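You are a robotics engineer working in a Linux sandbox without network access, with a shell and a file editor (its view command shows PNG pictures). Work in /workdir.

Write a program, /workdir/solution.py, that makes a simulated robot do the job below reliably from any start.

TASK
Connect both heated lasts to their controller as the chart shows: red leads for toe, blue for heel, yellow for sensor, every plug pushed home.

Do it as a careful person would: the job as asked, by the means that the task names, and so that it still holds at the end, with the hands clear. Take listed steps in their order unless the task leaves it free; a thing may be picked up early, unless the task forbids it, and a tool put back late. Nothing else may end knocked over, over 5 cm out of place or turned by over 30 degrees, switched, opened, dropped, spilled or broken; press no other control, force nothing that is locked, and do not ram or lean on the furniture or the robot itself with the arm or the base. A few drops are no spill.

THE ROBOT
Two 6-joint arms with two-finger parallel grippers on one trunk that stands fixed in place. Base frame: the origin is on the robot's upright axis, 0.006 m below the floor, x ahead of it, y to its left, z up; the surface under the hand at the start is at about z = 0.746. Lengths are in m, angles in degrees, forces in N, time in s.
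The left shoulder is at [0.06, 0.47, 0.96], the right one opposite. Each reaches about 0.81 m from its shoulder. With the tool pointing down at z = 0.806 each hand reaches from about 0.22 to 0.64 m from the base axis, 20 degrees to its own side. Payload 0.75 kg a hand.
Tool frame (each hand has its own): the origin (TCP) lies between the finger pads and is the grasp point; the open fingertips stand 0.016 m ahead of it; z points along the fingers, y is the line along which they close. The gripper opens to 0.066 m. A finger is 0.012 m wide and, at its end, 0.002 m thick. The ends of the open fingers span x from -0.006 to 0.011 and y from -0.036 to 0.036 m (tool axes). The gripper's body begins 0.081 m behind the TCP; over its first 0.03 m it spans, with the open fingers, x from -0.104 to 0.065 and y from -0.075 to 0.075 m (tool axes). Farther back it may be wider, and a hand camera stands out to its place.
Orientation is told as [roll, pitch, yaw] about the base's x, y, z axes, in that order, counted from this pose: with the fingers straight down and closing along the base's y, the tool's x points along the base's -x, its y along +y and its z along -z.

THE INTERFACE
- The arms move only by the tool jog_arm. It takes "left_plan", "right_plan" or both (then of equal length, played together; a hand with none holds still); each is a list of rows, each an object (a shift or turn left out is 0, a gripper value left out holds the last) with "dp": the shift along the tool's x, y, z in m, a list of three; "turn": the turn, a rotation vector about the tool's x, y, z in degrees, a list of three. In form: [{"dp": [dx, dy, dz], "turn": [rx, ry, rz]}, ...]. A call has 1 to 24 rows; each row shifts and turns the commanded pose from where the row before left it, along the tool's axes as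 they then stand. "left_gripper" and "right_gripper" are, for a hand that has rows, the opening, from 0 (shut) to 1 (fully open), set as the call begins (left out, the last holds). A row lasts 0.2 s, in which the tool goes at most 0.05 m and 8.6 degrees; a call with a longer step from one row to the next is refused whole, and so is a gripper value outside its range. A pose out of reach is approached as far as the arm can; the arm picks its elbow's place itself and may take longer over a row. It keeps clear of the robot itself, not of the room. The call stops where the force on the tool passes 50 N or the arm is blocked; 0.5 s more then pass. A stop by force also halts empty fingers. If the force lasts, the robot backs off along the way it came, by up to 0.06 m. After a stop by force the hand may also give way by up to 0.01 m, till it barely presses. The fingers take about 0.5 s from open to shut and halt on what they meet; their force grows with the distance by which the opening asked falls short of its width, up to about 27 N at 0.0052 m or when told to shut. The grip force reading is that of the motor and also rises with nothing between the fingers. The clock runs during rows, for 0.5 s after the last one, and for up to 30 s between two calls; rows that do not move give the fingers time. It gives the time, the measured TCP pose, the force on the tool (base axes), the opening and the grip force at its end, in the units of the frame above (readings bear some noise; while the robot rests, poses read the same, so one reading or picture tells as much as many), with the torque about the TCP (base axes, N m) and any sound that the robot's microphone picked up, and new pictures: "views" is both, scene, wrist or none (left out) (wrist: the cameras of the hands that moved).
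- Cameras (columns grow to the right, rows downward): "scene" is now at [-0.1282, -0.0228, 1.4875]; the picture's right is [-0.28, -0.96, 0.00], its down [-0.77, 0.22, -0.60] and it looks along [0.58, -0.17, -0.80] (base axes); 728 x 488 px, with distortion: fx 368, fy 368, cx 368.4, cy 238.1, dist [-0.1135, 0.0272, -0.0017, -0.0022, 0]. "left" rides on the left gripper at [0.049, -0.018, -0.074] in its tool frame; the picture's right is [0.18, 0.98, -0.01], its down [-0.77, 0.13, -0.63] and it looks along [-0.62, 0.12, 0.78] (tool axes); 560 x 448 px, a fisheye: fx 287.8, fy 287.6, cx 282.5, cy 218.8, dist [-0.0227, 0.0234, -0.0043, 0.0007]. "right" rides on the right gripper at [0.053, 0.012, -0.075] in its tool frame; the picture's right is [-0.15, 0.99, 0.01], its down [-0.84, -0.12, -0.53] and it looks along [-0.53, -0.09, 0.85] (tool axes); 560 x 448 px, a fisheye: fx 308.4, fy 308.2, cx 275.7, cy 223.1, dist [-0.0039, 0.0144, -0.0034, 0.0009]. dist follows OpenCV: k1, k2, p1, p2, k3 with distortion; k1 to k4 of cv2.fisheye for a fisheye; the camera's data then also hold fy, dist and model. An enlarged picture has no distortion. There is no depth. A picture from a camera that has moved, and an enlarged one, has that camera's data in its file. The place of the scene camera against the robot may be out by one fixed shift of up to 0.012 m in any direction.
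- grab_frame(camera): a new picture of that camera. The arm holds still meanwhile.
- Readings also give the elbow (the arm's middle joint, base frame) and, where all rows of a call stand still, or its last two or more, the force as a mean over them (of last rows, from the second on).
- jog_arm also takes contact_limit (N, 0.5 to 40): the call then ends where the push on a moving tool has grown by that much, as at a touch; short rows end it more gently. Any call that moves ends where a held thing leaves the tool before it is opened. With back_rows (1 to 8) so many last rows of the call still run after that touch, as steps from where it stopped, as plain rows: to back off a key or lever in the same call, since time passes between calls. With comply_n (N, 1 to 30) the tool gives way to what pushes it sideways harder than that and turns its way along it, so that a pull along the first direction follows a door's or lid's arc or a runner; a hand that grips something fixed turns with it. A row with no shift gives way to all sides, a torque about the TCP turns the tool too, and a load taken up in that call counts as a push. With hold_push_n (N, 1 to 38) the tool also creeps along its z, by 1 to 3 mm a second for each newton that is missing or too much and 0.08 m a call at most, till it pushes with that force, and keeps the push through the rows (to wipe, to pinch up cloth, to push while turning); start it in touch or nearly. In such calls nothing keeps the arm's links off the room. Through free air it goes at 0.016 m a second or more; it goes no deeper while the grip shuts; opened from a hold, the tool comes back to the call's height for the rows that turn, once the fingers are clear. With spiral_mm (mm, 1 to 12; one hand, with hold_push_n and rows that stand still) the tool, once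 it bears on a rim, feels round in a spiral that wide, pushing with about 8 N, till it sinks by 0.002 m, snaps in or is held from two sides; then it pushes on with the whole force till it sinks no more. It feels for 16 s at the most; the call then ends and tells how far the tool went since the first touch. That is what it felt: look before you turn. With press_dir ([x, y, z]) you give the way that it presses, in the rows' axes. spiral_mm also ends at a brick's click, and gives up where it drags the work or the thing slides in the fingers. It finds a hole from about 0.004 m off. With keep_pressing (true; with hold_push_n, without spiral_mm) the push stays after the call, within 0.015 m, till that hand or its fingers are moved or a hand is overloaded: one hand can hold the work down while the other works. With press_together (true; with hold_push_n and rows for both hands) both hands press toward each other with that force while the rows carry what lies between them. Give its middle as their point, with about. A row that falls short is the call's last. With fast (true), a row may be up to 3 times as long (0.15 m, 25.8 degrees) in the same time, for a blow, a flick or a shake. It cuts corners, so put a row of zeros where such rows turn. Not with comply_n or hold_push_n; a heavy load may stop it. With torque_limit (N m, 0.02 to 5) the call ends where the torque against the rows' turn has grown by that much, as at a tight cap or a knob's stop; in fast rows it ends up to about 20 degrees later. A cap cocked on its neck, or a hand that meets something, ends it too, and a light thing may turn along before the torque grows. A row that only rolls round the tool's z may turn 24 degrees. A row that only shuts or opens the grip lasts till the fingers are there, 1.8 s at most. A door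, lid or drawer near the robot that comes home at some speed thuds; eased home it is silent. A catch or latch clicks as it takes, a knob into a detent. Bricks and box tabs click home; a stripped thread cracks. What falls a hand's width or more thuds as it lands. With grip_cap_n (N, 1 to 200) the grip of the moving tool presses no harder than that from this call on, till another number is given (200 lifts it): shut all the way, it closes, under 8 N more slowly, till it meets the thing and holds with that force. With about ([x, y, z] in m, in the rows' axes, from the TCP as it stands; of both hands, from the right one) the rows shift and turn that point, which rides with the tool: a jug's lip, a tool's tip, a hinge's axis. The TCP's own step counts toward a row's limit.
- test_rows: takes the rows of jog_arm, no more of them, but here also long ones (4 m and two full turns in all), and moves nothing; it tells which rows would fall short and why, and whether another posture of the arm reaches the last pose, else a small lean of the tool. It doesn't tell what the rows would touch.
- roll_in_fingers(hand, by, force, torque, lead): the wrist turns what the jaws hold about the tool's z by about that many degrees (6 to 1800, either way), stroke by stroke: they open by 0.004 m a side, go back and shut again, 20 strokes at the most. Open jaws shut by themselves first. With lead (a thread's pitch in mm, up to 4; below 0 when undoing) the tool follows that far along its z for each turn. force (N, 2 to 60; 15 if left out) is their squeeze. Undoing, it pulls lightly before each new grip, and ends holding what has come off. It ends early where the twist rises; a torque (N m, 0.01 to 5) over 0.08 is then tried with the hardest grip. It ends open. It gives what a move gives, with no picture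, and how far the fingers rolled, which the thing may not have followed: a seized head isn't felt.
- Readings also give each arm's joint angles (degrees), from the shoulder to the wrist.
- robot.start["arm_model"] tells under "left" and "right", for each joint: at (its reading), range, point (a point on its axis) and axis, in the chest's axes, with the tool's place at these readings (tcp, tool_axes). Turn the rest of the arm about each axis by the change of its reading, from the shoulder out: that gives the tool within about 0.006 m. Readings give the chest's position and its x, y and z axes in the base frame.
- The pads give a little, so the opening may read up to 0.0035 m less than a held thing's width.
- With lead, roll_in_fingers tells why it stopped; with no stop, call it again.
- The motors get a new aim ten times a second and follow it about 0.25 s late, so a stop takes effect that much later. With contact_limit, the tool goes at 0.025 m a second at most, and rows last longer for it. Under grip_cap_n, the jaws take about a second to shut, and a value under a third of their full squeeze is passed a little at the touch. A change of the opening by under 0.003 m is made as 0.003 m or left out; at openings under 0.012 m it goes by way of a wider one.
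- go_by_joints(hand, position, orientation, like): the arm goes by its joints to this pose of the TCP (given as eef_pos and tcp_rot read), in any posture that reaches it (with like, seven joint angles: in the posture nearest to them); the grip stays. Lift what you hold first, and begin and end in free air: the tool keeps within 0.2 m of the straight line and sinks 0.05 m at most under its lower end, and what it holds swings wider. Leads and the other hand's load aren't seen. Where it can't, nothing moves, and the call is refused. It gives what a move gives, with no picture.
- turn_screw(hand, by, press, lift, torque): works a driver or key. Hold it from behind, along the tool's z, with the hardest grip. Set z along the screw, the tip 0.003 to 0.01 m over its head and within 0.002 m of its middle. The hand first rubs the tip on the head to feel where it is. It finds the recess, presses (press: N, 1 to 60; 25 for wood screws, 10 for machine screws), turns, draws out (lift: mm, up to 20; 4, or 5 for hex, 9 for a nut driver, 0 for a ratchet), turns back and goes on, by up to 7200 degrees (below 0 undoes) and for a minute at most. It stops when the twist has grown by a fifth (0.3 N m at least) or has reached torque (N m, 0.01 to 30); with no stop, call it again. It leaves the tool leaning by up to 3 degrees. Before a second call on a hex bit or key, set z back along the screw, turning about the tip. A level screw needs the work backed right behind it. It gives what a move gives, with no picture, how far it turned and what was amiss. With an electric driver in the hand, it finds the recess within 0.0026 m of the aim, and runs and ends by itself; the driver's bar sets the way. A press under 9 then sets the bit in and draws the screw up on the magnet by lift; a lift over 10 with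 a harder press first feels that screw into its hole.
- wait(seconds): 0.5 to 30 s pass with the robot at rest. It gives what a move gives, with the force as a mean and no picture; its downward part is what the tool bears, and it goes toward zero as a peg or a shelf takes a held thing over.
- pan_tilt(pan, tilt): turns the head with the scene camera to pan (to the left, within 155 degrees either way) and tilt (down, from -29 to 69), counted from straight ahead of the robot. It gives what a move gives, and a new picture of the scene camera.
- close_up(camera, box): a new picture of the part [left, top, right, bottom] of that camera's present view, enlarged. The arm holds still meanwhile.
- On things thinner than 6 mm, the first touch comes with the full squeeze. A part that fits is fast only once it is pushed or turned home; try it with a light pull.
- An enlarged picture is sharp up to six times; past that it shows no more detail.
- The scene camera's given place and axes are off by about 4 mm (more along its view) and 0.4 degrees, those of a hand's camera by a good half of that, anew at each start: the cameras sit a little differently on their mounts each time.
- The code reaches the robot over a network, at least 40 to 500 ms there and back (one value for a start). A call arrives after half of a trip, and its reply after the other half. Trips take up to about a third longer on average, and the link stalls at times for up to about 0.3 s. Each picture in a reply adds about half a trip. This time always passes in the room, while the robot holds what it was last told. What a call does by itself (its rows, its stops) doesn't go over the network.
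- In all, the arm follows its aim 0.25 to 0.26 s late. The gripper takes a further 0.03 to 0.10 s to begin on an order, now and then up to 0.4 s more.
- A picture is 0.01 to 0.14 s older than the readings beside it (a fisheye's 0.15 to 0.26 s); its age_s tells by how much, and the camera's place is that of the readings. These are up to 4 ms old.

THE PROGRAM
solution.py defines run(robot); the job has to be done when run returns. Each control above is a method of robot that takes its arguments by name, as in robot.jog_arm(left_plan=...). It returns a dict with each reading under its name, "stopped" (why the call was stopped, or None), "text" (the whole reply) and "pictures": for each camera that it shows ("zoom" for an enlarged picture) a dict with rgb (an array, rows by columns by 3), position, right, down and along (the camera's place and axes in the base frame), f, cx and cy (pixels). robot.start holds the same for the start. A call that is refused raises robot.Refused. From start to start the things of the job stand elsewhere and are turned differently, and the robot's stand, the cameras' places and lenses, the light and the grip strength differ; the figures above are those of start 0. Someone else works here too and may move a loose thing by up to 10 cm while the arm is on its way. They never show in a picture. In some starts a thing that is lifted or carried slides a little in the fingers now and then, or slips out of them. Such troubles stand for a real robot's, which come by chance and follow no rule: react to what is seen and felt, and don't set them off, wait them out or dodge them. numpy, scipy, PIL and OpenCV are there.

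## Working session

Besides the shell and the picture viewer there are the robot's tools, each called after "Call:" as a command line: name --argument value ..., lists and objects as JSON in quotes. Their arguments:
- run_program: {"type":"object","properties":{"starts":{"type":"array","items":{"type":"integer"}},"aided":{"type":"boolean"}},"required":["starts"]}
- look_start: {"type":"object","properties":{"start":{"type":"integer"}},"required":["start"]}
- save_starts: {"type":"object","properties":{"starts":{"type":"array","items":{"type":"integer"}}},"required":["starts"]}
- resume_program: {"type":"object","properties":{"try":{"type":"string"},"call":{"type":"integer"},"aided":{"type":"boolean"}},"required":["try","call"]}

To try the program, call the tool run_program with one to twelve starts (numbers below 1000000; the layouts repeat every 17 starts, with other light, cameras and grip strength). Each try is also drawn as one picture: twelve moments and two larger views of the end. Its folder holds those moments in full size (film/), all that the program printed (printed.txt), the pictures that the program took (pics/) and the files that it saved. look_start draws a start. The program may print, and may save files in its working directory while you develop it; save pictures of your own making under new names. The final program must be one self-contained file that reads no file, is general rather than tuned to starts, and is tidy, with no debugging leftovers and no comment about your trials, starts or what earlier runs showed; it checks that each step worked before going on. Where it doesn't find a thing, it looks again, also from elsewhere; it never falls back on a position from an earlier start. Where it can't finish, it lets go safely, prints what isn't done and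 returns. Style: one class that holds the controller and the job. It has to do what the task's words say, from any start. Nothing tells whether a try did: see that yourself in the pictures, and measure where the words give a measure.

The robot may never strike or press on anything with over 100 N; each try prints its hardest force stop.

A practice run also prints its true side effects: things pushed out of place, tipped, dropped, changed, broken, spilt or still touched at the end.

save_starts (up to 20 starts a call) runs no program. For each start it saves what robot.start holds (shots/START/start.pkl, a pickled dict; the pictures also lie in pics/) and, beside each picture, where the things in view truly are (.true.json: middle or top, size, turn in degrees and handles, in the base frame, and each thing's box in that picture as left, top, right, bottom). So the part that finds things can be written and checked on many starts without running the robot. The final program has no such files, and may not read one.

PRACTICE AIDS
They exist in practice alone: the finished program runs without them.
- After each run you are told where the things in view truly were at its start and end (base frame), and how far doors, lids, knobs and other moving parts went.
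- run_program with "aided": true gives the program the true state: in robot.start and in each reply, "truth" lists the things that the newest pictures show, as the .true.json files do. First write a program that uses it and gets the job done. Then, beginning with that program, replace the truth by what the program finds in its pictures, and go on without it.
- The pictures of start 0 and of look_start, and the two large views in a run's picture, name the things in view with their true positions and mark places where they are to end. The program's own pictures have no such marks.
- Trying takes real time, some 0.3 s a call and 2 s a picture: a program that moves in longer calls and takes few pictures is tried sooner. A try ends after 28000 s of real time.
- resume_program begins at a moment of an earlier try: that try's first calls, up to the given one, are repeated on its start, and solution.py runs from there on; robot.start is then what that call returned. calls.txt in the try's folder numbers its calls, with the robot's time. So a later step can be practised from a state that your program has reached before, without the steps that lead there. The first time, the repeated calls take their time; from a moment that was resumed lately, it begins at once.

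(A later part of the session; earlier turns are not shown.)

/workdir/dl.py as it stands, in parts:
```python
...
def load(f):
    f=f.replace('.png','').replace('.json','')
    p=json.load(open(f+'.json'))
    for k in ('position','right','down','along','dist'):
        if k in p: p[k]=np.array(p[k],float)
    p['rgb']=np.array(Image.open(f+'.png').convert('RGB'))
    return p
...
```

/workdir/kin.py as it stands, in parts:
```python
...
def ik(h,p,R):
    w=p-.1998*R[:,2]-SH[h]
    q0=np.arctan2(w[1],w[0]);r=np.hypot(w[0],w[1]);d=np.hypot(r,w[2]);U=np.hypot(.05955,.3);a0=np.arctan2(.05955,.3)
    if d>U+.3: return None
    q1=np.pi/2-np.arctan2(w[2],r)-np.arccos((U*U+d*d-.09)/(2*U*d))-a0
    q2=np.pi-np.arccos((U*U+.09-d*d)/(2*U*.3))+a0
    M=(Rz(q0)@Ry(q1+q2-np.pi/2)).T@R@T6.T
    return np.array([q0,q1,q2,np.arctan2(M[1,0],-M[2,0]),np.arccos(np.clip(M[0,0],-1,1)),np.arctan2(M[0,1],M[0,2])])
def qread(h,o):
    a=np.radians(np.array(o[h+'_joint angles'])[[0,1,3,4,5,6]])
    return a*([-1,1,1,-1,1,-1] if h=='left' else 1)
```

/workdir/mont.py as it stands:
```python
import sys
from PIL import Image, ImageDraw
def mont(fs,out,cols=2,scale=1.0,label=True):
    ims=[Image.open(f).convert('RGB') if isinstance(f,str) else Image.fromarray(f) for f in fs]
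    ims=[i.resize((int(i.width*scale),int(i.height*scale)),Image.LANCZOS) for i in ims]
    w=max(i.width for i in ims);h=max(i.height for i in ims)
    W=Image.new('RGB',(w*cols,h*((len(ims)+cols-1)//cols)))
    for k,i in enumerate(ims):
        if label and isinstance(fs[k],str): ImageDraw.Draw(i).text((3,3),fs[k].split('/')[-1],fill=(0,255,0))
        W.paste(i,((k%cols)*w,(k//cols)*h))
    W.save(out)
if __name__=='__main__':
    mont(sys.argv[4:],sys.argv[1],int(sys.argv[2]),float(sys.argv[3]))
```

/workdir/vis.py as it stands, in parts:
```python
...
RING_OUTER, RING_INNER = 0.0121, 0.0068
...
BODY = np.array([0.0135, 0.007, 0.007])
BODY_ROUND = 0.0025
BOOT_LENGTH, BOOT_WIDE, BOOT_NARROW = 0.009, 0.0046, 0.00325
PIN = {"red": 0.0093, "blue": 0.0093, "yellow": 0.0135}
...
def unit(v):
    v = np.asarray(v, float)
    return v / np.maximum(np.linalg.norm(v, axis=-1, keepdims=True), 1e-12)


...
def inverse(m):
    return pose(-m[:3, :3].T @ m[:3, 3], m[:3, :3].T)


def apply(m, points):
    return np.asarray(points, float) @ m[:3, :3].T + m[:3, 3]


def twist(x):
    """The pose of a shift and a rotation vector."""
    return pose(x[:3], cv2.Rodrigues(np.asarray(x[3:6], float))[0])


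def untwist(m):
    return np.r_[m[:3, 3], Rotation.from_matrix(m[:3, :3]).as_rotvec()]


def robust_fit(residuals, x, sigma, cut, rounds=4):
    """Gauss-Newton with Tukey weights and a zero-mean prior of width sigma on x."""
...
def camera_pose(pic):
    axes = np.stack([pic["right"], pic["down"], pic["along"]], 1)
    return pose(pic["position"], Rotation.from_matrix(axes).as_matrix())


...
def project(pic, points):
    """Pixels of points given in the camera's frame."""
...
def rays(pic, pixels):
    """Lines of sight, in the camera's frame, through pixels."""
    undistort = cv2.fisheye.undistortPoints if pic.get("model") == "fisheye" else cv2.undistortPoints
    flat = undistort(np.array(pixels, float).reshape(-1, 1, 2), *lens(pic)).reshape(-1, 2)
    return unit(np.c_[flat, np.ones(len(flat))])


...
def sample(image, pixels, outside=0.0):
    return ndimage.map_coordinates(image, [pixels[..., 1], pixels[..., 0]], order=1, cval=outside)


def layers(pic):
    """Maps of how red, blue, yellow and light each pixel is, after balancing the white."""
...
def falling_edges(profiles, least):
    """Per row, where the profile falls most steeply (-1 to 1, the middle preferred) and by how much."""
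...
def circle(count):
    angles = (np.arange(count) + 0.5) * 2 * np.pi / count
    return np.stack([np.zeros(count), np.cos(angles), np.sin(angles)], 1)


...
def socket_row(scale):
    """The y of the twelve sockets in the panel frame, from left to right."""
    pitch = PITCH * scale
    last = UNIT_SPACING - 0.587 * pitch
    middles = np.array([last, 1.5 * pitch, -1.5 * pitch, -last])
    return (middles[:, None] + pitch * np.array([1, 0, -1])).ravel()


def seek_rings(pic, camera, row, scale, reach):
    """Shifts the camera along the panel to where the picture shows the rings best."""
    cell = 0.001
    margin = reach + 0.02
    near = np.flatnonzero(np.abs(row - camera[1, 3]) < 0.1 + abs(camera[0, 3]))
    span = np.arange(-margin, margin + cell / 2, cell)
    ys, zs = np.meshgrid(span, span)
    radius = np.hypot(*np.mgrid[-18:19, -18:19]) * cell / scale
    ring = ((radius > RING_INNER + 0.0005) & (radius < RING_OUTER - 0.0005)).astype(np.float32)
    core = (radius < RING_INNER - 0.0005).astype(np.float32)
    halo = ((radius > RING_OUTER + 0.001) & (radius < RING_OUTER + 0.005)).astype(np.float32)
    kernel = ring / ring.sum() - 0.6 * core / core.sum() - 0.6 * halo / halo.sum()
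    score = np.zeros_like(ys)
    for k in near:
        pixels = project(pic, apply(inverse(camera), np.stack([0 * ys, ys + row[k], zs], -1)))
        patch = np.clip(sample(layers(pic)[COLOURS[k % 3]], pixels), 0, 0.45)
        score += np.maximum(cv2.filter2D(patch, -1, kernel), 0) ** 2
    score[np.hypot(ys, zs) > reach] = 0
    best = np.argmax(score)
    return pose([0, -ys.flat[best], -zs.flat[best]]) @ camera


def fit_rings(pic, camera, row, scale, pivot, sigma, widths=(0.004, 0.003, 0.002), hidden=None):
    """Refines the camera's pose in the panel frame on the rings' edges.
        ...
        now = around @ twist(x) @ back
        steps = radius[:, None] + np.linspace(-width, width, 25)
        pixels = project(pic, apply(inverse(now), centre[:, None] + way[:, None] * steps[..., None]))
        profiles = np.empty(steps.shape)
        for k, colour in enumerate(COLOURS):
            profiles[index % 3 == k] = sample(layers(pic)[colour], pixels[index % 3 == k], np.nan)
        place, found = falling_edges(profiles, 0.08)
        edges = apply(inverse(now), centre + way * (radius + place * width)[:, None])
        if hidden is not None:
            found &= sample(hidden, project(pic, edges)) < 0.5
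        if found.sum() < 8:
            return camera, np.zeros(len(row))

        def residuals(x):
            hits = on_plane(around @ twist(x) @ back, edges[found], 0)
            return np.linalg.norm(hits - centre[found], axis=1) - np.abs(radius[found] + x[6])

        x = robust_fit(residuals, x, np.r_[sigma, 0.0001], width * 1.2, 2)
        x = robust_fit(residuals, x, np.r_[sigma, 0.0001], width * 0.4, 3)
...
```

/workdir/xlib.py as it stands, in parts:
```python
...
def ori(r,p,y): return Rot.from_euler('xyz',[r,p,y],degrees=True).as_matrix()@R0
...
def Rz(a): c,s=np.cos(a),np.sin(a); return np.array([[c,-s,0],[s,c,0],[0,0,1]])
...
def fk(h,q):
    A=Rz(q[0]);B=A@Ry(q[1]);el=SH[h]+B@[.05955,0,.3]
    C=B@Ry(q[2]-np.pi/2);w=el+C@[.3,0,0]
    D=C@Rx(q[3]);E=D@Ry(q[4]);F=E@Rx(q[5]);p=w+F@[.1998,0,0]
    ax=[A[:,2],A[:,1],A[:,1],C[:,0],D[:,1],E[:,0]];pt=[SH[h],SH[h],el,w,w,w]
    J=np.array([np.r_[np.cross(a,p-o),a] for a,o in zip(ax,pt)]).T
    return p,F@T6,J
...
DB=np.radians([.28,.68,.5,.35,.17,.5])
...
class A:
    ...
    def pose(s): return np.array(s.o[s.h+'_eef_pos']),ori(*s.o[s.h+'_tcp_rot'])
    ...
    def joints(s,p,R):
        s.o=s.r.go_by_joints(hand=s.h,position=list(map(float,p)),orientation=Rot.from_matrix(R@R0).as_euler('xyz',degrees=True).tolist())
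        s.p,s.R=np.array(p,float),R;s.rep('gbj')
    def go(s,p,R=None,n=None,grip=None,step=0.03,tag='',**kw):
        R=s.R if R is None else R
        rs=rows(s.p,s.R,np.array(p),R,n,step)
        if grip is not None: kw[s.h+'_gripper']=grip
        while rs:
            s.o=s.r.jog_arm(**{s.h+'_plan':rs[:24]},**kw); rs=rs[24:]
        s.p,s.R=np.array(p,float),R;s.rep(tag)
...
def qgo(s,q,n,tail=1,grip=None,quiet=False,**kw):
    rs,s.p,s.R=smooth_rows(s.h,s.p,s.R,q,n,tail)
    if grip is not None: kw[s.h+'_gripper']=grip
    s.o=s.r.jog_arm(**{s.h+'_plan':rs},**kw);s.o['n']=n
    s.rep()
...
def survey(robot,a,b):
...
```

View /workdir/v/a.png

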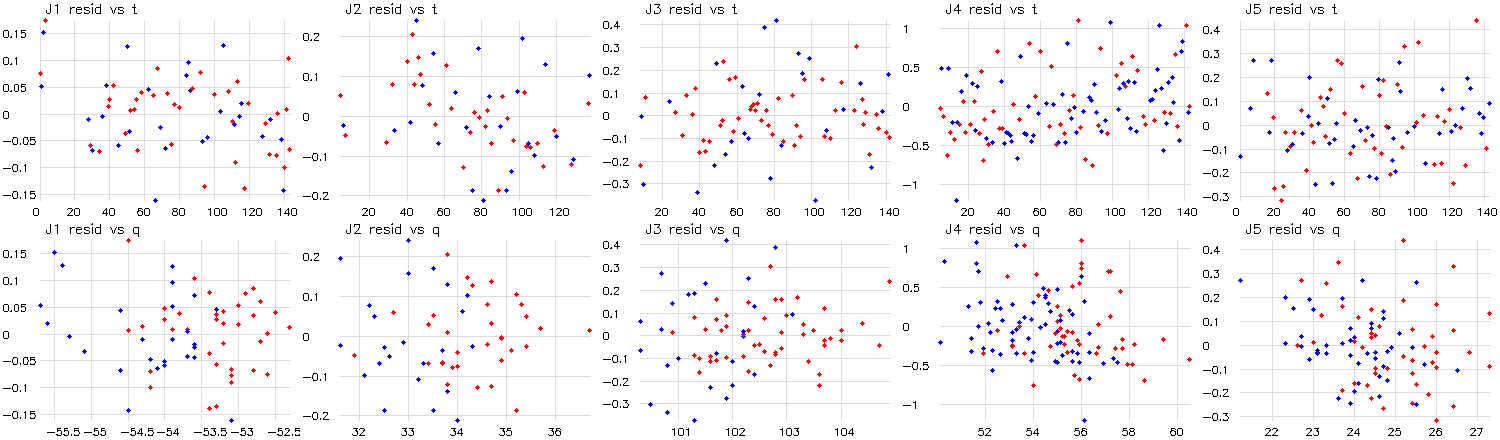

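```bash
cd /workdir; python - <<'E'
import pickle
from kin import *
np.set_printoptions(precision=2,suppress=True,linewidth=200,sign=' ',floatmode='fixed')
for s in (25,):
  L=pickle.load(open(f'runs/006_start{s}/leftlog.pkl','rb'))[2:147]
  h='left'
  q=np.degrees([qread(h,o) for p,R,o in L]);c=np.degrees([ik(h,p,R) for p,R,o in L]);lag=c-q;dq=np.diff(q,axis=0);dc=np.diff(c,axis=0)
  for i in list(range(0,14))+list(range(24,44)): print(i,L[i+1][2]['n'],'%.1f'%(L[i+1][2]['clock']-L[i][2]['clock']),dc[i],lag[i+1],dq[i])
  for j in (3,4,5):
    for nm,A in (('dc',dc),('dq',dq),('both',np.c_[dc,lag[1:,:3],lag[:-1]])):
      A=np.c_[A,np.ones(len(A))];w=np.linalg.lstsq(A,lag[1:,j],rcond=None)[0];print(j,nm,w,lag[:,j].std().round(3),(lag[1:,j]-A@w).std().round(3))
E
```

```text
0 3 1.5 [ 1.50  0.00  0.00 -0.00  0.00 -0.00] [ 0.22 -0.48 -0.01  0.67 -0.15 -0.91] [ 1.20  0.10  0.00  0.20 -0.30  0.10]
1 3 1.4 [-1.50  0.00  0.00  0.00 -0.00  0.00] [-0.28 -0.58 -0.01  0.57 -0.15 -0.51] [-1.00  0.10  0.00  0.10  0.00 -0.40]
2 3 1.4 [-1.50 -0.00 -0.00 -0.00  0.00  0.00] [-0.18 -0.48 -0.11  0.57 -0.25 -0.41] [-1.60 -0.10  0.10  0.00  0.10 -0.10]
3 3 1.5 [ 1.50  0.00  0.00  0.00 -0.00 -0.00] [ 0.32 -0.58 -0.01  0.57 -0.15 -0.51] [ 1.00  0.10 -0.10  0.00 -0.10  0.10]
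4 3 1.4 [ 0.00  1.70  0.00  0.00  0.00 -0.00] [ 0.22 -0.38 -0.11  0.27 -0.05 -0.11] [ 0.10  1.50  0.10  0.30 -0.10 -0.40]
5 3 1.4 [-0.00 -1.70  0.00 -0.00 -0.00  0.00] [ 0.22 -1.98 -0.11  0.97 -0.25 -0.81] [ 0.00 -0.10  0.00 -0.70  0.20  0.70]
6 3 1.4 [ 0.00 -1.70  0.00  0.00  0.00 -0.00] [ 0.12 -1.88 -0.11  0.17  0.05 -0.31] [ 0.10 -1.80  0.00  0.80 -0.30 -0.50]
7 3 1.5 [ 0.00  1.70  0.00 -0.00  0.00  0.00] [ 0.22 -0.48 -0.21  0.27 -0.05 -0.21] [-0.10  0.30  0.10 -0.10  0.10 -0.10]
8 3 1.4 [-0.00  0.00  2.00  0.00  0.00 -0.00] [ 0.12 -0.48 -0.21 -0.33  0.25  0.29] [ 0.10  0.00  2.00  0.60 -0.30 -0.50]
9 3 1.5 [ 0.00 -0.00 -2.00 -0.00  0.00  0.00] [ 0.12 -0.58 -0.81  0.97  0.05 -0.71] [ 0.00  0.10 -1.40 -1.30  0.20  1.00]
10 3 1.4 [ 0.00  0.00 -2.00 -0.00  0.00  0.00] [ 0.22 -0.58 -1.11 -0.03  0.05 -0.31] [-0.10  0.00 -1.70  1.00  0.00 -0.40]
11 3 1.4 [ 0.00 -0.00  2.00  0.00 -0.00 -0.00] [ 0.12 -0.58  0.09  0.27 -0.15 -0.11] [ 0.10  0.00  0.80 -0.30  0.20 -0.20]
12 3 1.5 [ 0.00  0.00  0.00  5.00  0.00  0.00] [ 0.12 -0.58 -0.11 -0.13 -0.05  0.09] [ 0.00  0.00  0.20  5.40 -0.10 -0.20]
13 3 1.4 [ 0.00 -0.00  0.00 -5.00 -0.00  0.00] [ 0.12 -0.58 -0.31 -0.73  0.15  0.19] [ 0.00  0.00  0.20 -4.40 -0.20 -0.10]
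24 4 1.8 [ 0.41 -0.69 -1.84 -2.90  1.25  2.48] [ 0.33 -1.27 -0.74  0.17 -0.30 -0.23] [ 0.20  0.00 -1.40 -2.70  1.40  2.70]
25 6 2.2 [ 0.12  0.64  0.12 -0.43  0.46 -1.04] [ 0.25 -0.63 -0.62  0.74 -0.24 -0.47] [ 0.20  0.00  0.00 -1.00  0.40 -0.80]
26 1 1.2 [-0.68  0.04  0.24 -0.19  0.62 -0.13] [-0.32 -0.59 -0.48 -0.05 -0.02  0.00] [-0.10  0.00  0.10  0.60  0.40 -0.60]
27 6 2.2 [ 0.59  0.36  1.01  6.51 -0.41 -0.20] [ 0.27 -0.43  0.03  0.76 -0.13 -0.50] [ 0.00  0.20  0.50  5.70 -0.30  0.30]
28 4 1.8 [-0.90 -0.29 -0.60 -0.15  0.40  0.95] [-0.34 -0.72 -0.67 -0.39  0.17  0.85] [-0.30  0.00  0.10  1.00  0.10 -0.40]
29 2 1.4 [ 0.73  1.72 -0.11  1.33  0.45 -0.42] [ 0.09 -0.49 -0.78  0.13 -0.07 -0.26] [ 0.30  1.50  0.00  0.80  0.70  0.70]
30 6 2.2 [-1.09 -1.41 -0.49 -2.16 -1.63 -3.21] [-0.39 -1.81 -1.07  0.07 -0.10 -0.67] [-0.60 -0.10 -0.20 -2.10 -1.60 -2.80]
31 4 1.4 [ 0.76  0.96  1.50  0.34  0.39 -0.08] [ 0.36 -0.85 -0.07 -0.19 -0.01  0.25] [ 0.00  0.00  0.50  0.60  0.30 -1.00]
32 1 0.7 [-1.00  2.20 -0.68  0.87 -0.32  0.71] [-0.44 -0.35 -0.86  0.49 -0.13 -0.04] [-0.20  1.70  0.10  0.20 -0.20  1.00]
33 1 0.8 [-0.12 -3.14  2.56 -3.57  0.60  0.93] [-0.46 -1.89  0.10  0.02  0.37 -0.11] [-0.10 -1.60  1.60 -3.10  0.10  1.00]
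34 1 1.2 [ 1.24  0.89 -0.82  0.62 -0.06  1.14] [ 0.08 -1.00 -0.71  0.24  0.21 -0.17] [ 0.70  0.00  0.00  0.40  0.10  1.20]
35 4 1.8 [-0.57 -0.11 -0.31  0.39  0.27  1.18] [-0.39 -1.11 -0.92  0.43  0.08  0.01] [-0.10  0.00 -0.10  0.20  0.40  1.00]
36 2 1.4 [-0.94 -0.07  1.34  2.09 -3.43  0.52] [-0.33 -1.18  0.02  1.02 -0.06 -0.77] [-1.00  0.00  0.40  1.50 -3.30  1.30]
37 4 1.4 [-0.07  0.08 -0.93 -0.40  0.46  0.09] [-0.31 -1.10 -0.91  0.02  0.21  0.02] [-0.10  0.00  0.00  0.60  0.20 -0.70]
38 1 1.2 [-0.27  0.45  1.44 -0.82  0.02 -0.65] [-0.27 -0.66  0.14  0.80 -0.17 -0.63] [-0.30  0.00  0.40 -1.60  0.40  0.00]
39 1 0.8 [ 1.84 -0.33 -4.18  0.52 -0.81 -3.22] [ 0.16 -1.09 -1.14  0.02  0.02 -0.24] [ 1.40  0.10 -2.90  1.30 -1.00 -3.60]
40 6 1.8 [ 0.31  1.70  1.60 -0.52 -0.24 -0.57] [ 0.18 -0.29 -0.15 -0.00  0.18 -0.12] [ 0.30  0.90  0.60 -0.50 -0.40 -0.70]
41 6 2.1 [ 0.20 -0.68 -0.67 -0.45  0.13  0.51] [ 0.27 -1.06 -0.81  0.15  0.01 -0.41] [ 0.10  0.10  0.00 -0.60  0.30  0.80]
42 6 1.8 [ 0.83 -2.70  1.02 -0.51  3.23 -1.13] [ 0.20 -1.87 -0.10  0.14 -0.06 -0.24] [ 0.90 -1.90  0.30 -0.50  3.30 -1.30]
43 1 0.8 [ 0.12  2.55  0.55 -0.63 -0.61 -0.24] [ 0.33 -0.22 -0.14  0.11 -0.27 -0.38] [ 0.00  0.90  0.60 -0.60 -0.40 -0.10]
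3 dc [-0.07 -0.05 -0.04  0.03  0.06  0.03  0.42] 0.436 0.403
3 dq [-0.15 -0.07 -0.12 -0.01  0.07  0.08  0.42] 0.436 0.38
3 both [-0.13  0.05 -0.26  0.03  0.06  0.03 -0.00 -0.26  0.67 -0.27  0.06 -0.39  0.08  0.05  0.05  0.31] 0.436 0.364
4 dc [ 0.01 -0.00  0.02  0.00  0.04  0.00  0.00] 0.163 0.152
4 dq [ 0.05 -0.02  0.05  0.01  0.02 -0.00  0.00] 0.163 0.152
4 both [ 0.07 -0.04  0.08  0.00  0.04  0.00 -0.22  0.09 -0.18  0.03 -0.03  0.11  0.06  0.12  0.02  0.01] 0.163 0.138
5 dc [ 0.02  0.06  0.04  0.02 -0.04  0.05 -0.41] 0.412 0.375
5 dq [ 0.08  0.09  0.12  0.06 -0.05  0.00 -0.41] 0.412 0.364
5 both [ 0.05  0.00  0.24  0.02 -0.04  0.05  0.14  0.13 -0.61  0.26 -0.08  0.33 -0.02 -0.11  0.05 -0.41] 0.412 0.338
```

```bash
cd /workdir
cat >> vis.py <<'E'


# ---------------------------------------------------------------- plugs
# A plug's frame has its origin in the middle of the body and x toward the pin.

def plug_outlines(pic, plug, scale):
    """Outlines of the body and the boot, each as model points and pixels; plug is in the camera's frame."""
    signs = np.array([[a, b, c] for a in (-1, 1) for b in (-1, 1) for c in (-1, 1)])
    corners = signs * (BODY - BODY_ROUND) * scale
    sight = unit(corners - inverse(plug)[:3, 3])
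    side = unit(np.cross(sight, plug[0, :3]))
    ring = circle(20)
    rounds = ring[None, :, 1:2] * side[:, None] + ring[None, :, 2:] * np.cross(sight, side)[:, None]
    body = (corners[:, None] + rounds * BODY_ROUND * scale).reshape(-1, 3)
    boot = np.r_[ring * BOOT_WIDE - [BODY[0], 0, 0], ring * BOOT_NARROW - [BODY[0] + BOOT_LENGTH, 0, 0]] * scale
    outlines = []
    for points in (body, boot):
        pixels = np.clip(project(pic, apply(plug, points)), -5000, 5000).astype(np.float32)
        hull = cv2.convexHull(pixels, returnPoints=False)[:, 0]
        outlines.append((points[hull], pixels[hull]))
    return outlines


def spread(points, pixels, count):
    """Evenly spaced model points along an outline, with their outward directions in the picture."""
    points, pixels = np.r_[points, points[:1]], np.r_[pixels, pixels[:1]]
    sides = np.diff(pixels, axis=0)
    ends = np.r_[0, np.cumsum(np.linalg.norm(sides, axis=1))]
    places = (np.arange(count) + 0.5) * ends[-1] / count
    along = unit(sides[np.clip(np.searchsorted(ends, places) - 1, 0, len(sides) - 1)])
    return np.stack([np.interp(places, ends, c) for c in points.T], 1), np.c_[along[:, 1], -along[:, 0]]


def depth_inside(outline, pixels):
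    return np.array([cv2.pointPolygonTest(outline, (float(u), float(v)), True) for u, v in pixels])


def fit_plug(pic, colour, plug, scale, sigma, widths=(0.004, 0.003, 0.002, 0.0015), start=None):
    """Refines a plug's pose in the camera's frame on its outline; also gives the share that agrees."""
    tint = np.maximum(layers(pic)[colour], 0)
    blackness = -tint - np.minimum(layers(pic)["light"], 0.7)
    x = np.zeros(6) if start is None else untwist(inverse(plug) @ start)
    share = 0.0
    for width in widths:
        now = plug @ twist(x)
        per_metre = pic["f"] / max(np.linalg.norm(now[:3, 3]), 0.03)
        body, boot = plug_outlines(pic, now, scale)
        from_behind = inverse(now)[0, 3] < -BODY[0] * scale
        points, normals, targets, tried = [], [], [], 0
        for part, other, image, count, covered in ((body, boot, tint, 56, from_behind),
                                                   (boot, body, blackness, 28, not from_behind)):
            model, out = spread(*part, count)
            pixels = project(pic, apply(now, model))
            shown = depth_inside(other[1], pixels) < (-0.0003 * per_metre if covered else np.inf)
            steps = np.linspace(-width, width, 25) * per_metre
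            place, found = falling_edges(sample(image, pixels[:, None] + out[:, None] * steps[:, None], np.nan), 0.07)
            found &= shown
            tried += shown.sum()
            points.append(model[found])
            normals.append(out[found])
            targets.append((pixels + out * (place * width * per_metre)[:, None])[found])
        points, normals, targets = (np.concatenate(v) for v in (points, normals, targets))
        if len(points) < 10:
            return now, 0.0

        def residuals(x):
            return ((project(pic, apply(plug @ twist(x), points)) - targets) * normals).sum(1) / per_metre

        x = robust_fit(residuals, x, sigma, width * 1.3, 2)
        x = robust_fit(residuals, x, sigma, width * 0.5, 2)
        share = (np.abs(residuals(x)) < max(0.0004, 0.8 / per_metre)).sum() / tried
    return plug @ twist(x), share


def seek_plug(pic, colour, plug, scale, reach, sizes=(0.87, 1.0, 1.15)):
    """Moves a plug's pose (camera frame) by up to reach to where the picture shows that shape best."""
    distance = np.linalg.norm(plug[:3, 3])
    shrink = min(1.0, 1200 * distance / pic["f"])
    per_metre = shrink * pic["f"] / distance
    tint, light = (cv2.resize(layers(pic)[name], None, fx=shrink, fy=shrink, interpolation=cv2.INTER_AREA)
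                   for name in (colour, "light"))
    tint = np.clip((tint - 0.15) / 0.25, 0, 1)
    dark = np.clip((0.6 - light) / 0.25, 0, 1) * (1 - tint)
    middle = project(pic, plug[:3, 3])
    rows, columns = np.indices(tint.shape)
    away = np.hypot(columns - middle[0] * shrink, rows - middle[1] * shrink) / (reach * per_metre)
    half = int(0.032 * per_metre)
    best = (-np.inf, plug)
    for size in sizes:
        body, boot = (cv2.fillConvexPoly(np.zeros((2 * half + 1,) * 2, np.float32),
                                         np.round((pixels - middle) * shrink * size + half).astype(np.int32), 1)
                      for _, pixels in plug_outlines(pic, plug, scale))
        both = np.maximum(body, boot)
        body, boot = (both - boot, boot) if inverse(plug)[0, 3] < 0 else (body, both - body)
        halo = cv2.dilate(both, np.ones((7, 7))) - both
        score = (cv2.filter2D(tint, -1, body / body.sum() - 0.7 * halo / halo.sum(), borderType=cv2.BORDER_CONSTANT)
                 + 0.4 * cv2.filter2D(dark, -1, boot / max(boot.sum(), 1), borderType=cv2.BORDER_CONSTANT))
        score = np.where(away < 1, score - 0.1 * away ** 2, -np.inf)
        k = np.argmax(score)
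        if score.flat[k] > best[0]:
            sight = rays(pic, (np.array([columns.flat[k], rows.flat[k]]) + 0.5) / shrink - 0.5)[0]
            best = (score.flat[k], pose(sight * distance / size, plug[:3, :3]))
    return best[1]
E
cat > dv.py <<'E'
def draw_plug(p,plug,sc,colour,im=None):
    im=p['rgb'].copy() if im is None else im
    for pts,pix in plug_outlines(p,plug,sc):
        m,_=spread(pts,pix,60)
        for x in project(p,apply(plug,m)):
            if abs(x).max()<3000: cv2.circle(im,tuple(np.round(x).astype(int).tolist()),0,(0,255,0),-1)
    x=np.clip(project(p,apply(plug,[(BODY[0]+PIN[colour])*sc,0,0])),-3000,3000)
    cv2.drawMarker(im,tuple(np.round(x).astype(int).tolist()),(255,255,255),cv2.MARKER_CROSS,7)
    return im
def draw_rings(p,C,row,sc,im=None):
    im=p['rgb'].copy() if im is None else im
    for u in row:
        for r in (RING_OUTER,RING_INNER,0.0002):
            for x in project(p,apply(inverse(C),circle(40)*r*sc+[0,u,0])):
                if abs(x).max()<3000: cv2.circle(im,tuple(np.round(x).astype(int).tolist()),0,(255,0,255),-1)
    return im
E
sed -i 's/^import pickle$/import pickle,builtins\ndef print(*a): builtins.print(*a,file=open("log.txt","a"))/' xlib.py
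cat >> xlib.py <<'E'
MID=np.radians([-.08,-1.2,-.42,0.2,0,-0.2]);DB=np.radians([.25,.73,.43,0,0,0])
def aim(s,T,n=4,**kw):
    qt=ik(s.h,T[:3,3],T[:3,:3]);q=ik(s.h,*s.pose())
    s.qgo(qt+MID+DB*np.clip((qt-q)/np.radians(.04),-1,1),n,**kw);print('    err',(s.pose()[0]-T[:3,3])*1e3)
A.aim=aim
A.T=lambda s:pose(*s.pose())
def zoom(s,pt,half):
    p=s.r.start['pictures'][s.h];u,v=project(p,apply(inverse(s.M),pt))
    return s.r.close_up(camera=s.h,box=[int(u-half),int(v-half),int(u+half),int(v+half)])['pictures']['zoom']
A.zoom=zoom
from PIL import Image
NN=[0]
def save(im): NN[0]+=1;Image.fromarray(im).save('d%02d.png'%NN[0])
E
cat vis.py dv.py xlib.py > solution.py; cat >> solution.py <<'E'
def run(robot):
    a=A(robot,'left');b=A(robot,'right')
    a.M=inverse(a.T())@camera_pose(robot.start['pictures']['left'])
    P,sc=survey(robot,a,b);row=socket_row(sc)
    T=robot.start['truth']
    lead=T[3];pl=T[5];c=np.array(pl['centre']);col='blue'
    e=min(lead['corners'],key=lambda k:np.linalg.norm(k-c));ax=c-e
    W=pose(c,Rz(np.arctan2(ax[1],ax[0])))
    R=ori(0,-35,0);G=pose([-0.006,0,0.0095],R)
    H=W@pose([-0.008,0,0.03])@G
    a.joints(H[:3,3]+[0,0,0.05],H[:3,:3])
    a.aim(H,6,grip=0.55)
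    def look(pred,reach,sigma):
        p=a.zoom(pred[:3,3],90)
        X=inverse(a.M)@pred
        X=seek_plug(p,col,X,sc,reach);X,sh=fit_plug(p,col,X,sc,sigma);save(draw_plug(p,X,sc,col))
        X=a.M@X;d=untwist(G@X);print('plug',sh,d[:3]*1e3,np.degrees(d[3:]),(a.T()@X)[:3,3]*1e3);return X,p
    sg=[.01,.01,.01,.06,.06,.1]
    X,p=look(inverse(a.T())@W,0.035,sg);W=a.T()@X
    a.aim(W@pose([-0.002,0,0.01])@G)
    X,p=look(inverse(a.T())@W,0.01,sg);W=a.T()@X
    for dz in (0.003,0.0,-0.002):
        a.aim(W@pose([0,0,dz])@G)
        X,p=look(inverse(a.T())@W,0.01,sg)
    a.go(a.p,grip=0,n=4)
    X,p=look(inverse(a.T())@W,0.01,sg)
    a.aim(pose([0,0,0.03])@a.T(),6)
    X,p=look(X,0.01,sg)
    tip=pose([(BODY[0]+PIN[col])*sc,0,0])
    for gap in (0.035,0.02,0.01,0.004,0.004):
        a.aim(P@pose([-gap,row[4],0])@inverse(X@tip),10 if gap>0.03 else 4,views='wrist')
        X,p=look(X,0.005,sg)
        C0=inverse(P)@a.T()@a.M
        C=seek_rings(p,C0,row,sc,0.025)
        C,sh=fit_rings(p,C,row,sc,[0,row[4],0],[.015,.01,.01,.03,.03,.03],(0.005,0.004,0.003,0.002))
        save(draw_rings(p,C,row,sc,draw_plug(p,inverse(a.M)@X,sc,col)))
        P=a.T()@a.M@inverse(C)
        d=untwist(C@inverse(a.M)@X@tip);print('tip',(d[:3]-[0,row[4],0])*1e3,np.degrees(d[3:]),sh,P[:3,3]*1e3)
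    pickle.dump((P,sc,X,a.M,a.p,a.R),open('state.pkl','wb'))
E
```

```text
(no output)
```

Call:
run_program --starts '[25]' --aided true

```text
start 25: the program ran to its end; ended at 33 s after 30 calls; force stops 0; side effects: wj left heel lead b is still touched; picture: runs/007_start25/film.png
truly, at the start (base frame, m): red lead middle [0.289, 0.281, 0.736]; red plug middle [0.292, 0.452, 0.74], turned -110.0 degrees; red plug middle [0.291, 0.111, 0.74], turned -79.0 degrees; blue lead middle [0.348, 0.193, 0.738]; blue plug middle [0.357, 0.354, 0.74], turned -127.0 degrees; blue plug middle [0.433, 0.048, 0.74], turned 94.0 degrees; yellow lead middle [0.349, 0.268, 0.736]; yellow plug middle [0.398, 0.438, 0.74], turned -37.0 degrees; yellow plug middle [0.33, 0.093, 0.74], turned -105.0 degrees; red lead middle [0.308, -0.179, 0.736]; red plug middle [0.255, -0.034, 0.74], turned -11.0 degrees; red plug middle [0.253, -0.326, 0.74], turned -169.0 degrees; blue lead middle [0.438, -0.223, 0.736]; blue plug middle [0.427, -0.05, 0.74], turned -70.0 degrees; blue plug middle [0.46, -0.398, 0.74], turned -165.0 degrees; yellow lead middle [0.38, -0.281, 0.736]
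truly, at the end (base frame, m): red lead middle [0.289, 0.281, 0.736]; red plug middle [0.292, 0.452, 0.74], turned -110.0 degrees; red plug middle [0.291, 0.111, 0.74], turned -79.0 degrees; blue lead middle [0.357, 0.181, 0.742]; blue plug middle [0.35, 0.342, 0.74], turned -116.0 degrees; blue plug middle [0.467, 0.079, 0.755], turned 116.0 degrees; yellow lead middle [0.352, 0.266, 0.736]; yellow plug middle [0.398, 0.438, 0.74], turned -21.0 degrees; yellow plug middle [0.329, 0.091, 0.74], turned -111.0 degrees; red lead middle [0.308, -0.179, 0.736]; red plug middle [0.255, -0.034, 0.74], turned -11.0 degrees; red plug middle [0.253, -0.326, 0.74], turned -169.0 degrees; blue lead middle [0.438, -0.223, 0.736]; blue plug middle [0.427, -0.05, 0.74], turned -70.0 degrees; blue plug middle [0.46, -0.398, 0.74], turned -165.0 degrees; yellow lead middle [0.38, -0.281, 0.736]
```

```bash
cd /workdir; R=runs/007_start25; cut -c1-170 $R/log.txt; python mont.py v/a.png 4 0.7 $R/d0[125679].png $R/d13.png $R/d17.png
```

```text
1 gbj [ 301.3  499.1 1057. ] [0.0, 1.2, -0.1] lag [ 0.33 -1.08  0.28 -0.1  -0.39  0.23] [7.0, -0.4, 3.7] 0.066 0.0  []
1 gbj [ 300.7 -499.4 1056.1] [0.1, 1.2, -0.1] lag [-0.23 -0.88 -0.02  0.1  -0.29 -0.23] [7.3, 0.5, 4.2] 0.066 0.0  []
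2 gbj [417.9  63.9 819.5] [0.6, -33.2, -37.6] lag [-0.18 -0.4  -0.94  0.93 -0.5  -1.02] [-5.2, 7.0, 4.0] 0.066 0.0  []
3  [421.6  57.5 779.2] [0.2, -34.8, -37.6] lag [-0.31 -0.36 -0.93  0.9  -0.14 -1.07] [-3.3, 6.6, 4.6] 0.0359 0.1  []
    err [-0.28  1.   -0.3 ]
plug 0.9090909090909091 [  9.58  13.   -31.36] [1.73 1.98 0.08] [441.83  58.51 738.33]
4  [434.3  62.  757.4] [2.0, -32.8, -38.6] lag [ 0.26 -0.42 -1.    0.51  0.17 -0.42] [-6.8, 7.5, 3.4] 0.0359 0.2  []
    err [-1.37 -0.4  -0.7 ]
plug 0.9090909090909091 [ 2.83 -0.99 -9.99] [ 0.75  0.2  -0.29] [440.47  56.76 737.57]
5  [435.4  59.9 749.9] [2.9, -32.3, -39.4] lag [-0.33 -0.52 -0.71  1.09 -0.21 -1.15] [-4.5, 7.4, 5.7] 0.0359 0.1  []
    err [-0.41  0.21 -0.4 ]
plug 0.935064935064935 [ 0.86 -0.3  -1.93] [ 0.93 -0.37  0.23] [440.51  56.18 738.16]
6  [436.3  59.8 748.2] [3.1, -32.7, -39.5] lag [ 0.09 -0.42  0.01 -0.43 -0.1   0.25] [1.4, -2.3, 4.2] 0.0359 0.0  []
    err [ 0.51 -0.07  0.9 ]
plug 0.9090909090909091 [ 0.32 -0.2  -0.1 ] [ 0.93 -0.03  0.28] [441.14  56.36 738.36]
7  [436.4  59.6 748.2] [2.8, -32.7, -39.1] lag [ 0.2  -0.15 -0.49  0.68 -0.28 -0.57] [-4.8, 5.1, 8.9] 0.0359 0.0  []
    err [ 0.62 -0.38  2.89]
plug 0.8961038961038961 [ 0.41 -0.27 -0.27] [ 1.24 -0.04 -0.02] [441.26  56.04 738.18]
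8  [441.7  64.8 748. ] [2.9, -32.5, -38.4] lag [-0.6  -0.15 -0.39  1.38 -0.58 -1.17] [-5.9, 8.5, 7.8] 0.0138 32.8  []
plug 0.8311688311688312 [ 0.35 -0.06  0.03] [-0.15 -0.43  1.11] [446.66  61.53 738.27]
9  [440.4  63.8 776.5] [2.6, -32.5, -38.5] lag [-0.02 -2.05 -0.03  0.38  0.39 -0.35] [5.1, -8.6, -7.7] 0.0138 32.9  []
    err [-1.3 -1.  -1.5]
plug 0.8701298701298701 [ 0.1  -0.14  0.13] [-0.54 -0.4   1.05] [445.08  60.55 766.88]
10  [445.   81.2 787.4] [0.9, -34.4, -1.8] lag [-0.35 -0.53 -0.69  0.73 -0.1  -1.01] [-5.2, 9.4, 3.9] 0.0138 33.3  []
    err [ 0.03 -0.05  0.02]
plug 0.8571428571428571 [ 0.01 -0.17  0.18] [-0.71 -0.07  0.82] [450.91  81.01 778.02]
tip [-32.57   0.19  -5.57] [ 0.04  1.68 -0.35] [0.   0.   0.   0.   0.86 0.   0.   0.   0.   0.   0.   0.  ] [506.86   9.01 784.03]
11  [455.1  80.3 790.8] [0.8, -35.8, -1.4] lag [ 0.24 -0.54 -0.9   0.67 -0.03 -0.38] [-5.5, 7.2, 2.3] 0.0138 32.5  []
    err [-2.08 -0.51 -1.55]
plug 0.8051948051948052 [-0.08 -0.2   0.26] [-0.62 -0.32  0.69] [461.15  80.11 781.65]
tip [-21.98  -0.27  -1.25] [ 0.02  0.97 -0.11] [0.   0.   0.   0.   0.67 0.   0.   0.   0.   0.   0.   0.  ] [506.53   8.66 784.16]
12  [465.6  80.2 790.9] [1.0, -36.7, -1.5] lag [ 0.27 -0.49 -0.91  0.33 -0.11 -0.31] [-5.8, 6.1, 3.0] 0.0138 33.0  []
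    err [-1.28 -0.28 -1.08]
plug 0.8181818181818182 [ 0.04 -0.18  0.19] [-1.   -0.23  0.75] [471.91  80.05 781.77]
tip [-8.95 -0.08 -1.53] [-0.22 -1.87  1.18] [0.   0.   0.   0.   0.52 0.   0.   0.   0.   0.   0.   0.  ] [502.8    8.31 784.09]
13  [470.4  80.3 793. ] [1.1, -34.8, -2.4] lag [ 0.27 -2.02 -0.67  0.41 -0.21  0.05] [-1.6, 2.3, -5.1] 0.0138 33.1  []
    err [-0.44 -0.43 -0.41]
plug 0.7662337662337663 [-0.29 -0.22  0.27] [-1.16 -0.1   0.68] [476.07  80.05 783.75]
tip [-4.6  -4.27 22.61] [-1.67  1.23  1.21] [0.   0.   0.   0.02 0.47 0.   0.   0.   0.   0.   0.   0.  ] [502.08  12.75 759.53]
14  [470.3  85.2 768.5] [3.3, -35.8, -4.8] lag [-0.19 -0.6   0.02  0.42 -0.08 -0.33] [1.5, -3.3, 2.4] 0.0138 32.3  []
    err [-1.15 -0.25 -1.4 ]
plug 0.8311688311688312 [ 0.31 -0.09  0.07] [ 0.79 -0.53  0.87] [476.75  85.22 759.17]
tip [-4.5  -4.21 22.95] [0.61 0.67 0.59] [0.   0.   0.   0.   0.48 0.03 0.   0.   0.   0.   0.   0.  ] [502.7   18.07 733.66]
```

View /workdir/v/a.png

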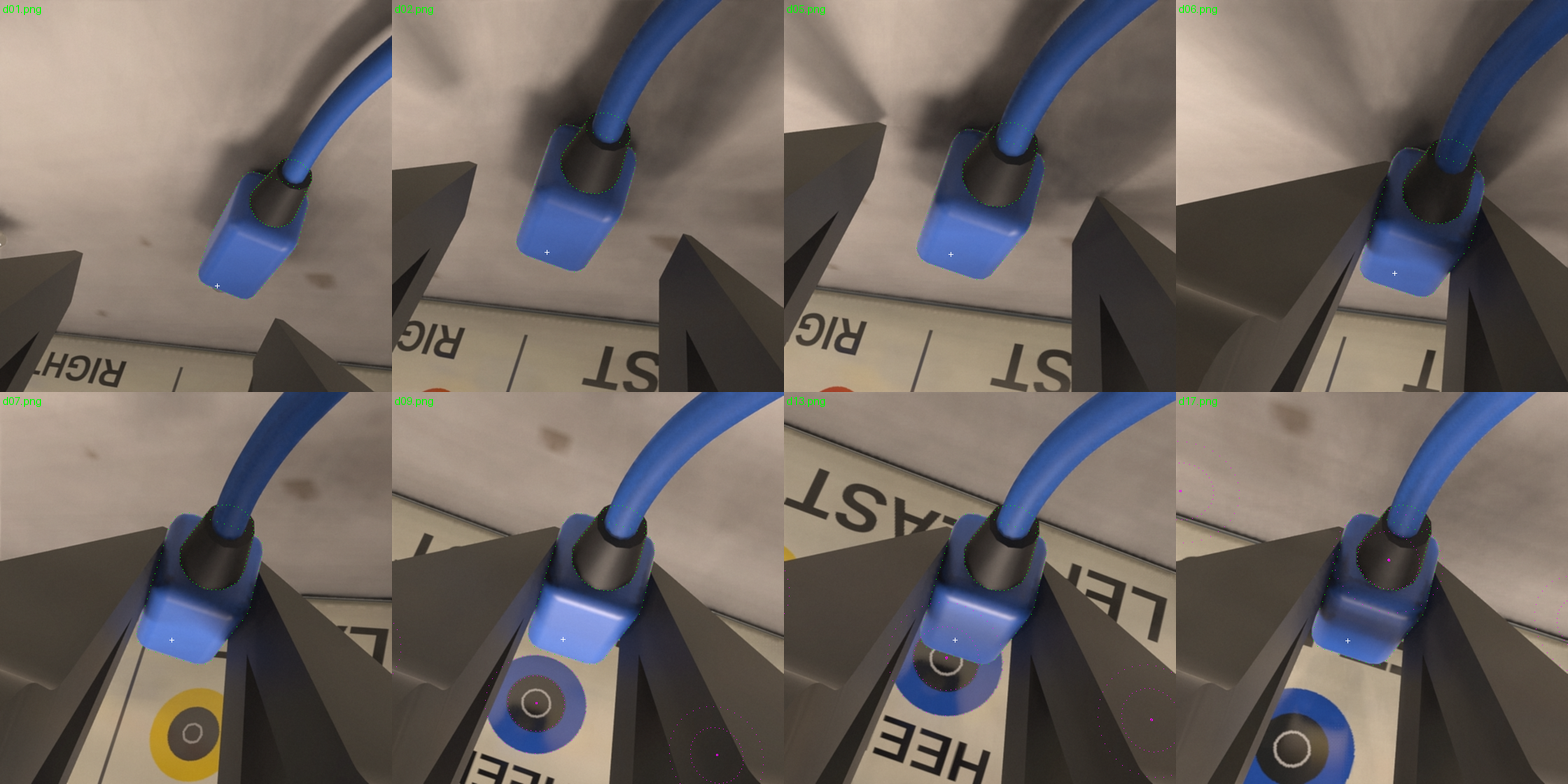

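```bash
cd /workdir
python - <<'E'
s=open('vis.py').read()
s=s.replace('''def seek_rings(pic, camera, row, scale, reach):''','''def seek_rings(pic, camera, row, scale, reach, hidden=None):''')
s=s.replace('''        score += np.maximum(cv2.filter2D''','''        if hidden is not None:
            patch *= 1 - sample(hidden, pixels)
        score += np.maximum(cv2.filter2D''')
open('vis.py','w').write(s)
s=open('solution.py').read()
s=s[s.index('def run(robot)'):s.index('    for gap in (0.035')]
s=s.replace("(0.003,0.0,-0.002)","(0.001,)")
s+='''
    def ring(reach=0):
        nonlocal X,P
        X,p=look(X,0.005,sg)
        C=inverse(P)@a.T()@a.M
        hid=np.zeros(p['rgb'].shape[:2],np.float32)
        for _,pix in plug_outlines(p,inverse(a.M)@X,sc): cv2.fillConvexPoly(hid,pix.astype(np.int32),1)
        hid=cv2.dilate(hid,np.ones((11,11)))
        if reach: C=seek_rings(p,C,row,sc,reach,hid)
        C,sh=fit_rings(p,C,row,sc,[0,row[4],0],[.015,.01,.01,.03,.03,.03] if reach else [.0005,.003,.003,.003,.003,.003],(0.005,0.004,0.003,0.002),hid)
        save(draw_rings(p,C,row,sc,draw_plug(p,inverse(a.M)@X,sc,col)))
        P=a.T()@a.M@inverse(C)
        d=untwist(C@inverse(a.M)@X@tip);print('tip',(d[:3]-[0,row[4],0])*1e3,np.degrees(d[3:]),sh[4],P[:3,3]*1e3)
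    for gap in (0.035,0.035,0.015,0.004,0.002,0.0,-0.002):
        a.aim(P@pose([-gap,row[4],0])@inverse(X@tip),10 if gap>0.03 else 4)
        ring(0.025 if gap>0.03 else 0)
    K=np.array([100,265,227,78,37,10.4])
    T1=P@pose([0.009,row[4],0])@inverse(X@tip);qt=ik('left',T1[:3,3],T1[:3,:3]);q=ik('left',*a.pose());J=fk('left',qt)[2]
    for F in (0,3,6,9,12,15,18,22,26):
        f=P[:3,0]*F;w=np.r_[f,np.cross((T1@X)[:3,3]-T1[:3,3],f)]
        print('F',F)
        a.qgo(qt+MID+DB*np.sign(qt-q)+J.T@w/K,3)
        print('   tau',-J.T@np.r_[a.o['left_force'],a.o['left_wrist_torque']])
        ring()
'''
open('exp.py','w').write(s)
E
cat vis.py dv.py xlib.py exp.py > solution.py
```

```text
(no output)
```

Call:
run_program --starts '[25]' --aided true

```text
start 25: the program ran to its end; ended at 52 s after 48 calls; force stops 0; side effects: wj left heel lead b is still touched; picture: runs/008_start25/film.png
truly, at the start (base frame, m): red lead middle [0.289, 0.281, 0.736]; red plug middle [0.292, 0.452, 0.74], turned -110.0 degrees; red plug middle [0.291, 0.111, 0.74], turned -79.0 degrees; blue lead middle [0.348, 0.193, 0.738]; blue plug middle [0.357, 0.354, 0.74], turned -127.0 degrees; blue plug middle [0.433, 0.048, 0.74], turned 94.0 degrees; yellow lead middle [0.349, 0.268, 0.736]; yellow plug middle [0.398, 0.438, 0.74], turned -37.0 degrees; yellow plug middle [0.33, 0.093, 0.74], turned -105.0 degrees; red lead middle [0.308, -0.179, 0.736]; red plug middle [0.255, -0.034, 0.74], turned -11.0 degrees; red plug middle [0.253, -0.326, 0.74], turned -169.0 degrees; blue lead middle [0.438, -0.223, 0.736]; blue plug middle [0.427, -0.05, 0.74], turned -70.0 degrees; blue plug middle [0.46, -0.398, 0.74], turned -165.0 degrees; yellow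 lead middle [0.38, -0.281, 0.736]
truly, at the end (base frame, m): red lead middle [0.289, 0.281, 0.736]; red plug middle [0.292, 0.452, 0.74], turned -110.0 degrees; red plug middle [0.291, 0.111, 0.74], turned -79.0 degrees; blue lead middle [0.367, 0.175, 0.751]; blue plug middle [0.346, 0.336, 0.74], turned -114.0 degrees; blue plug middle [0.479, 0.069, 0.778], turned 93.0 degrees; yellow lead middle [0.353, 0.266, 0.736]; yellow plug middle [0.398, 0.438, 0.74], turned -68.0 degrees; yellow plug middle [0.329, 0.09, 0.74], turned -109.0 degrees; red lead middle [0.308, -0.179, 0.736]; red plug middle [0.255, -0.034, 0.74], turned -11.0 degrees; red plug middle [0.253, -0.326, 0.74], turned -169.0 degrees; blue lead middle [0.438, -0.223, 0.736]; blue plug middle [0.427, -0.05, 0.74], turned -70.0 degrees; blue plug middle [0.46, -0.398, 0.74], turned -165.0 degrees; yellow lead middle [0.38, -0.281, 0.736]
```

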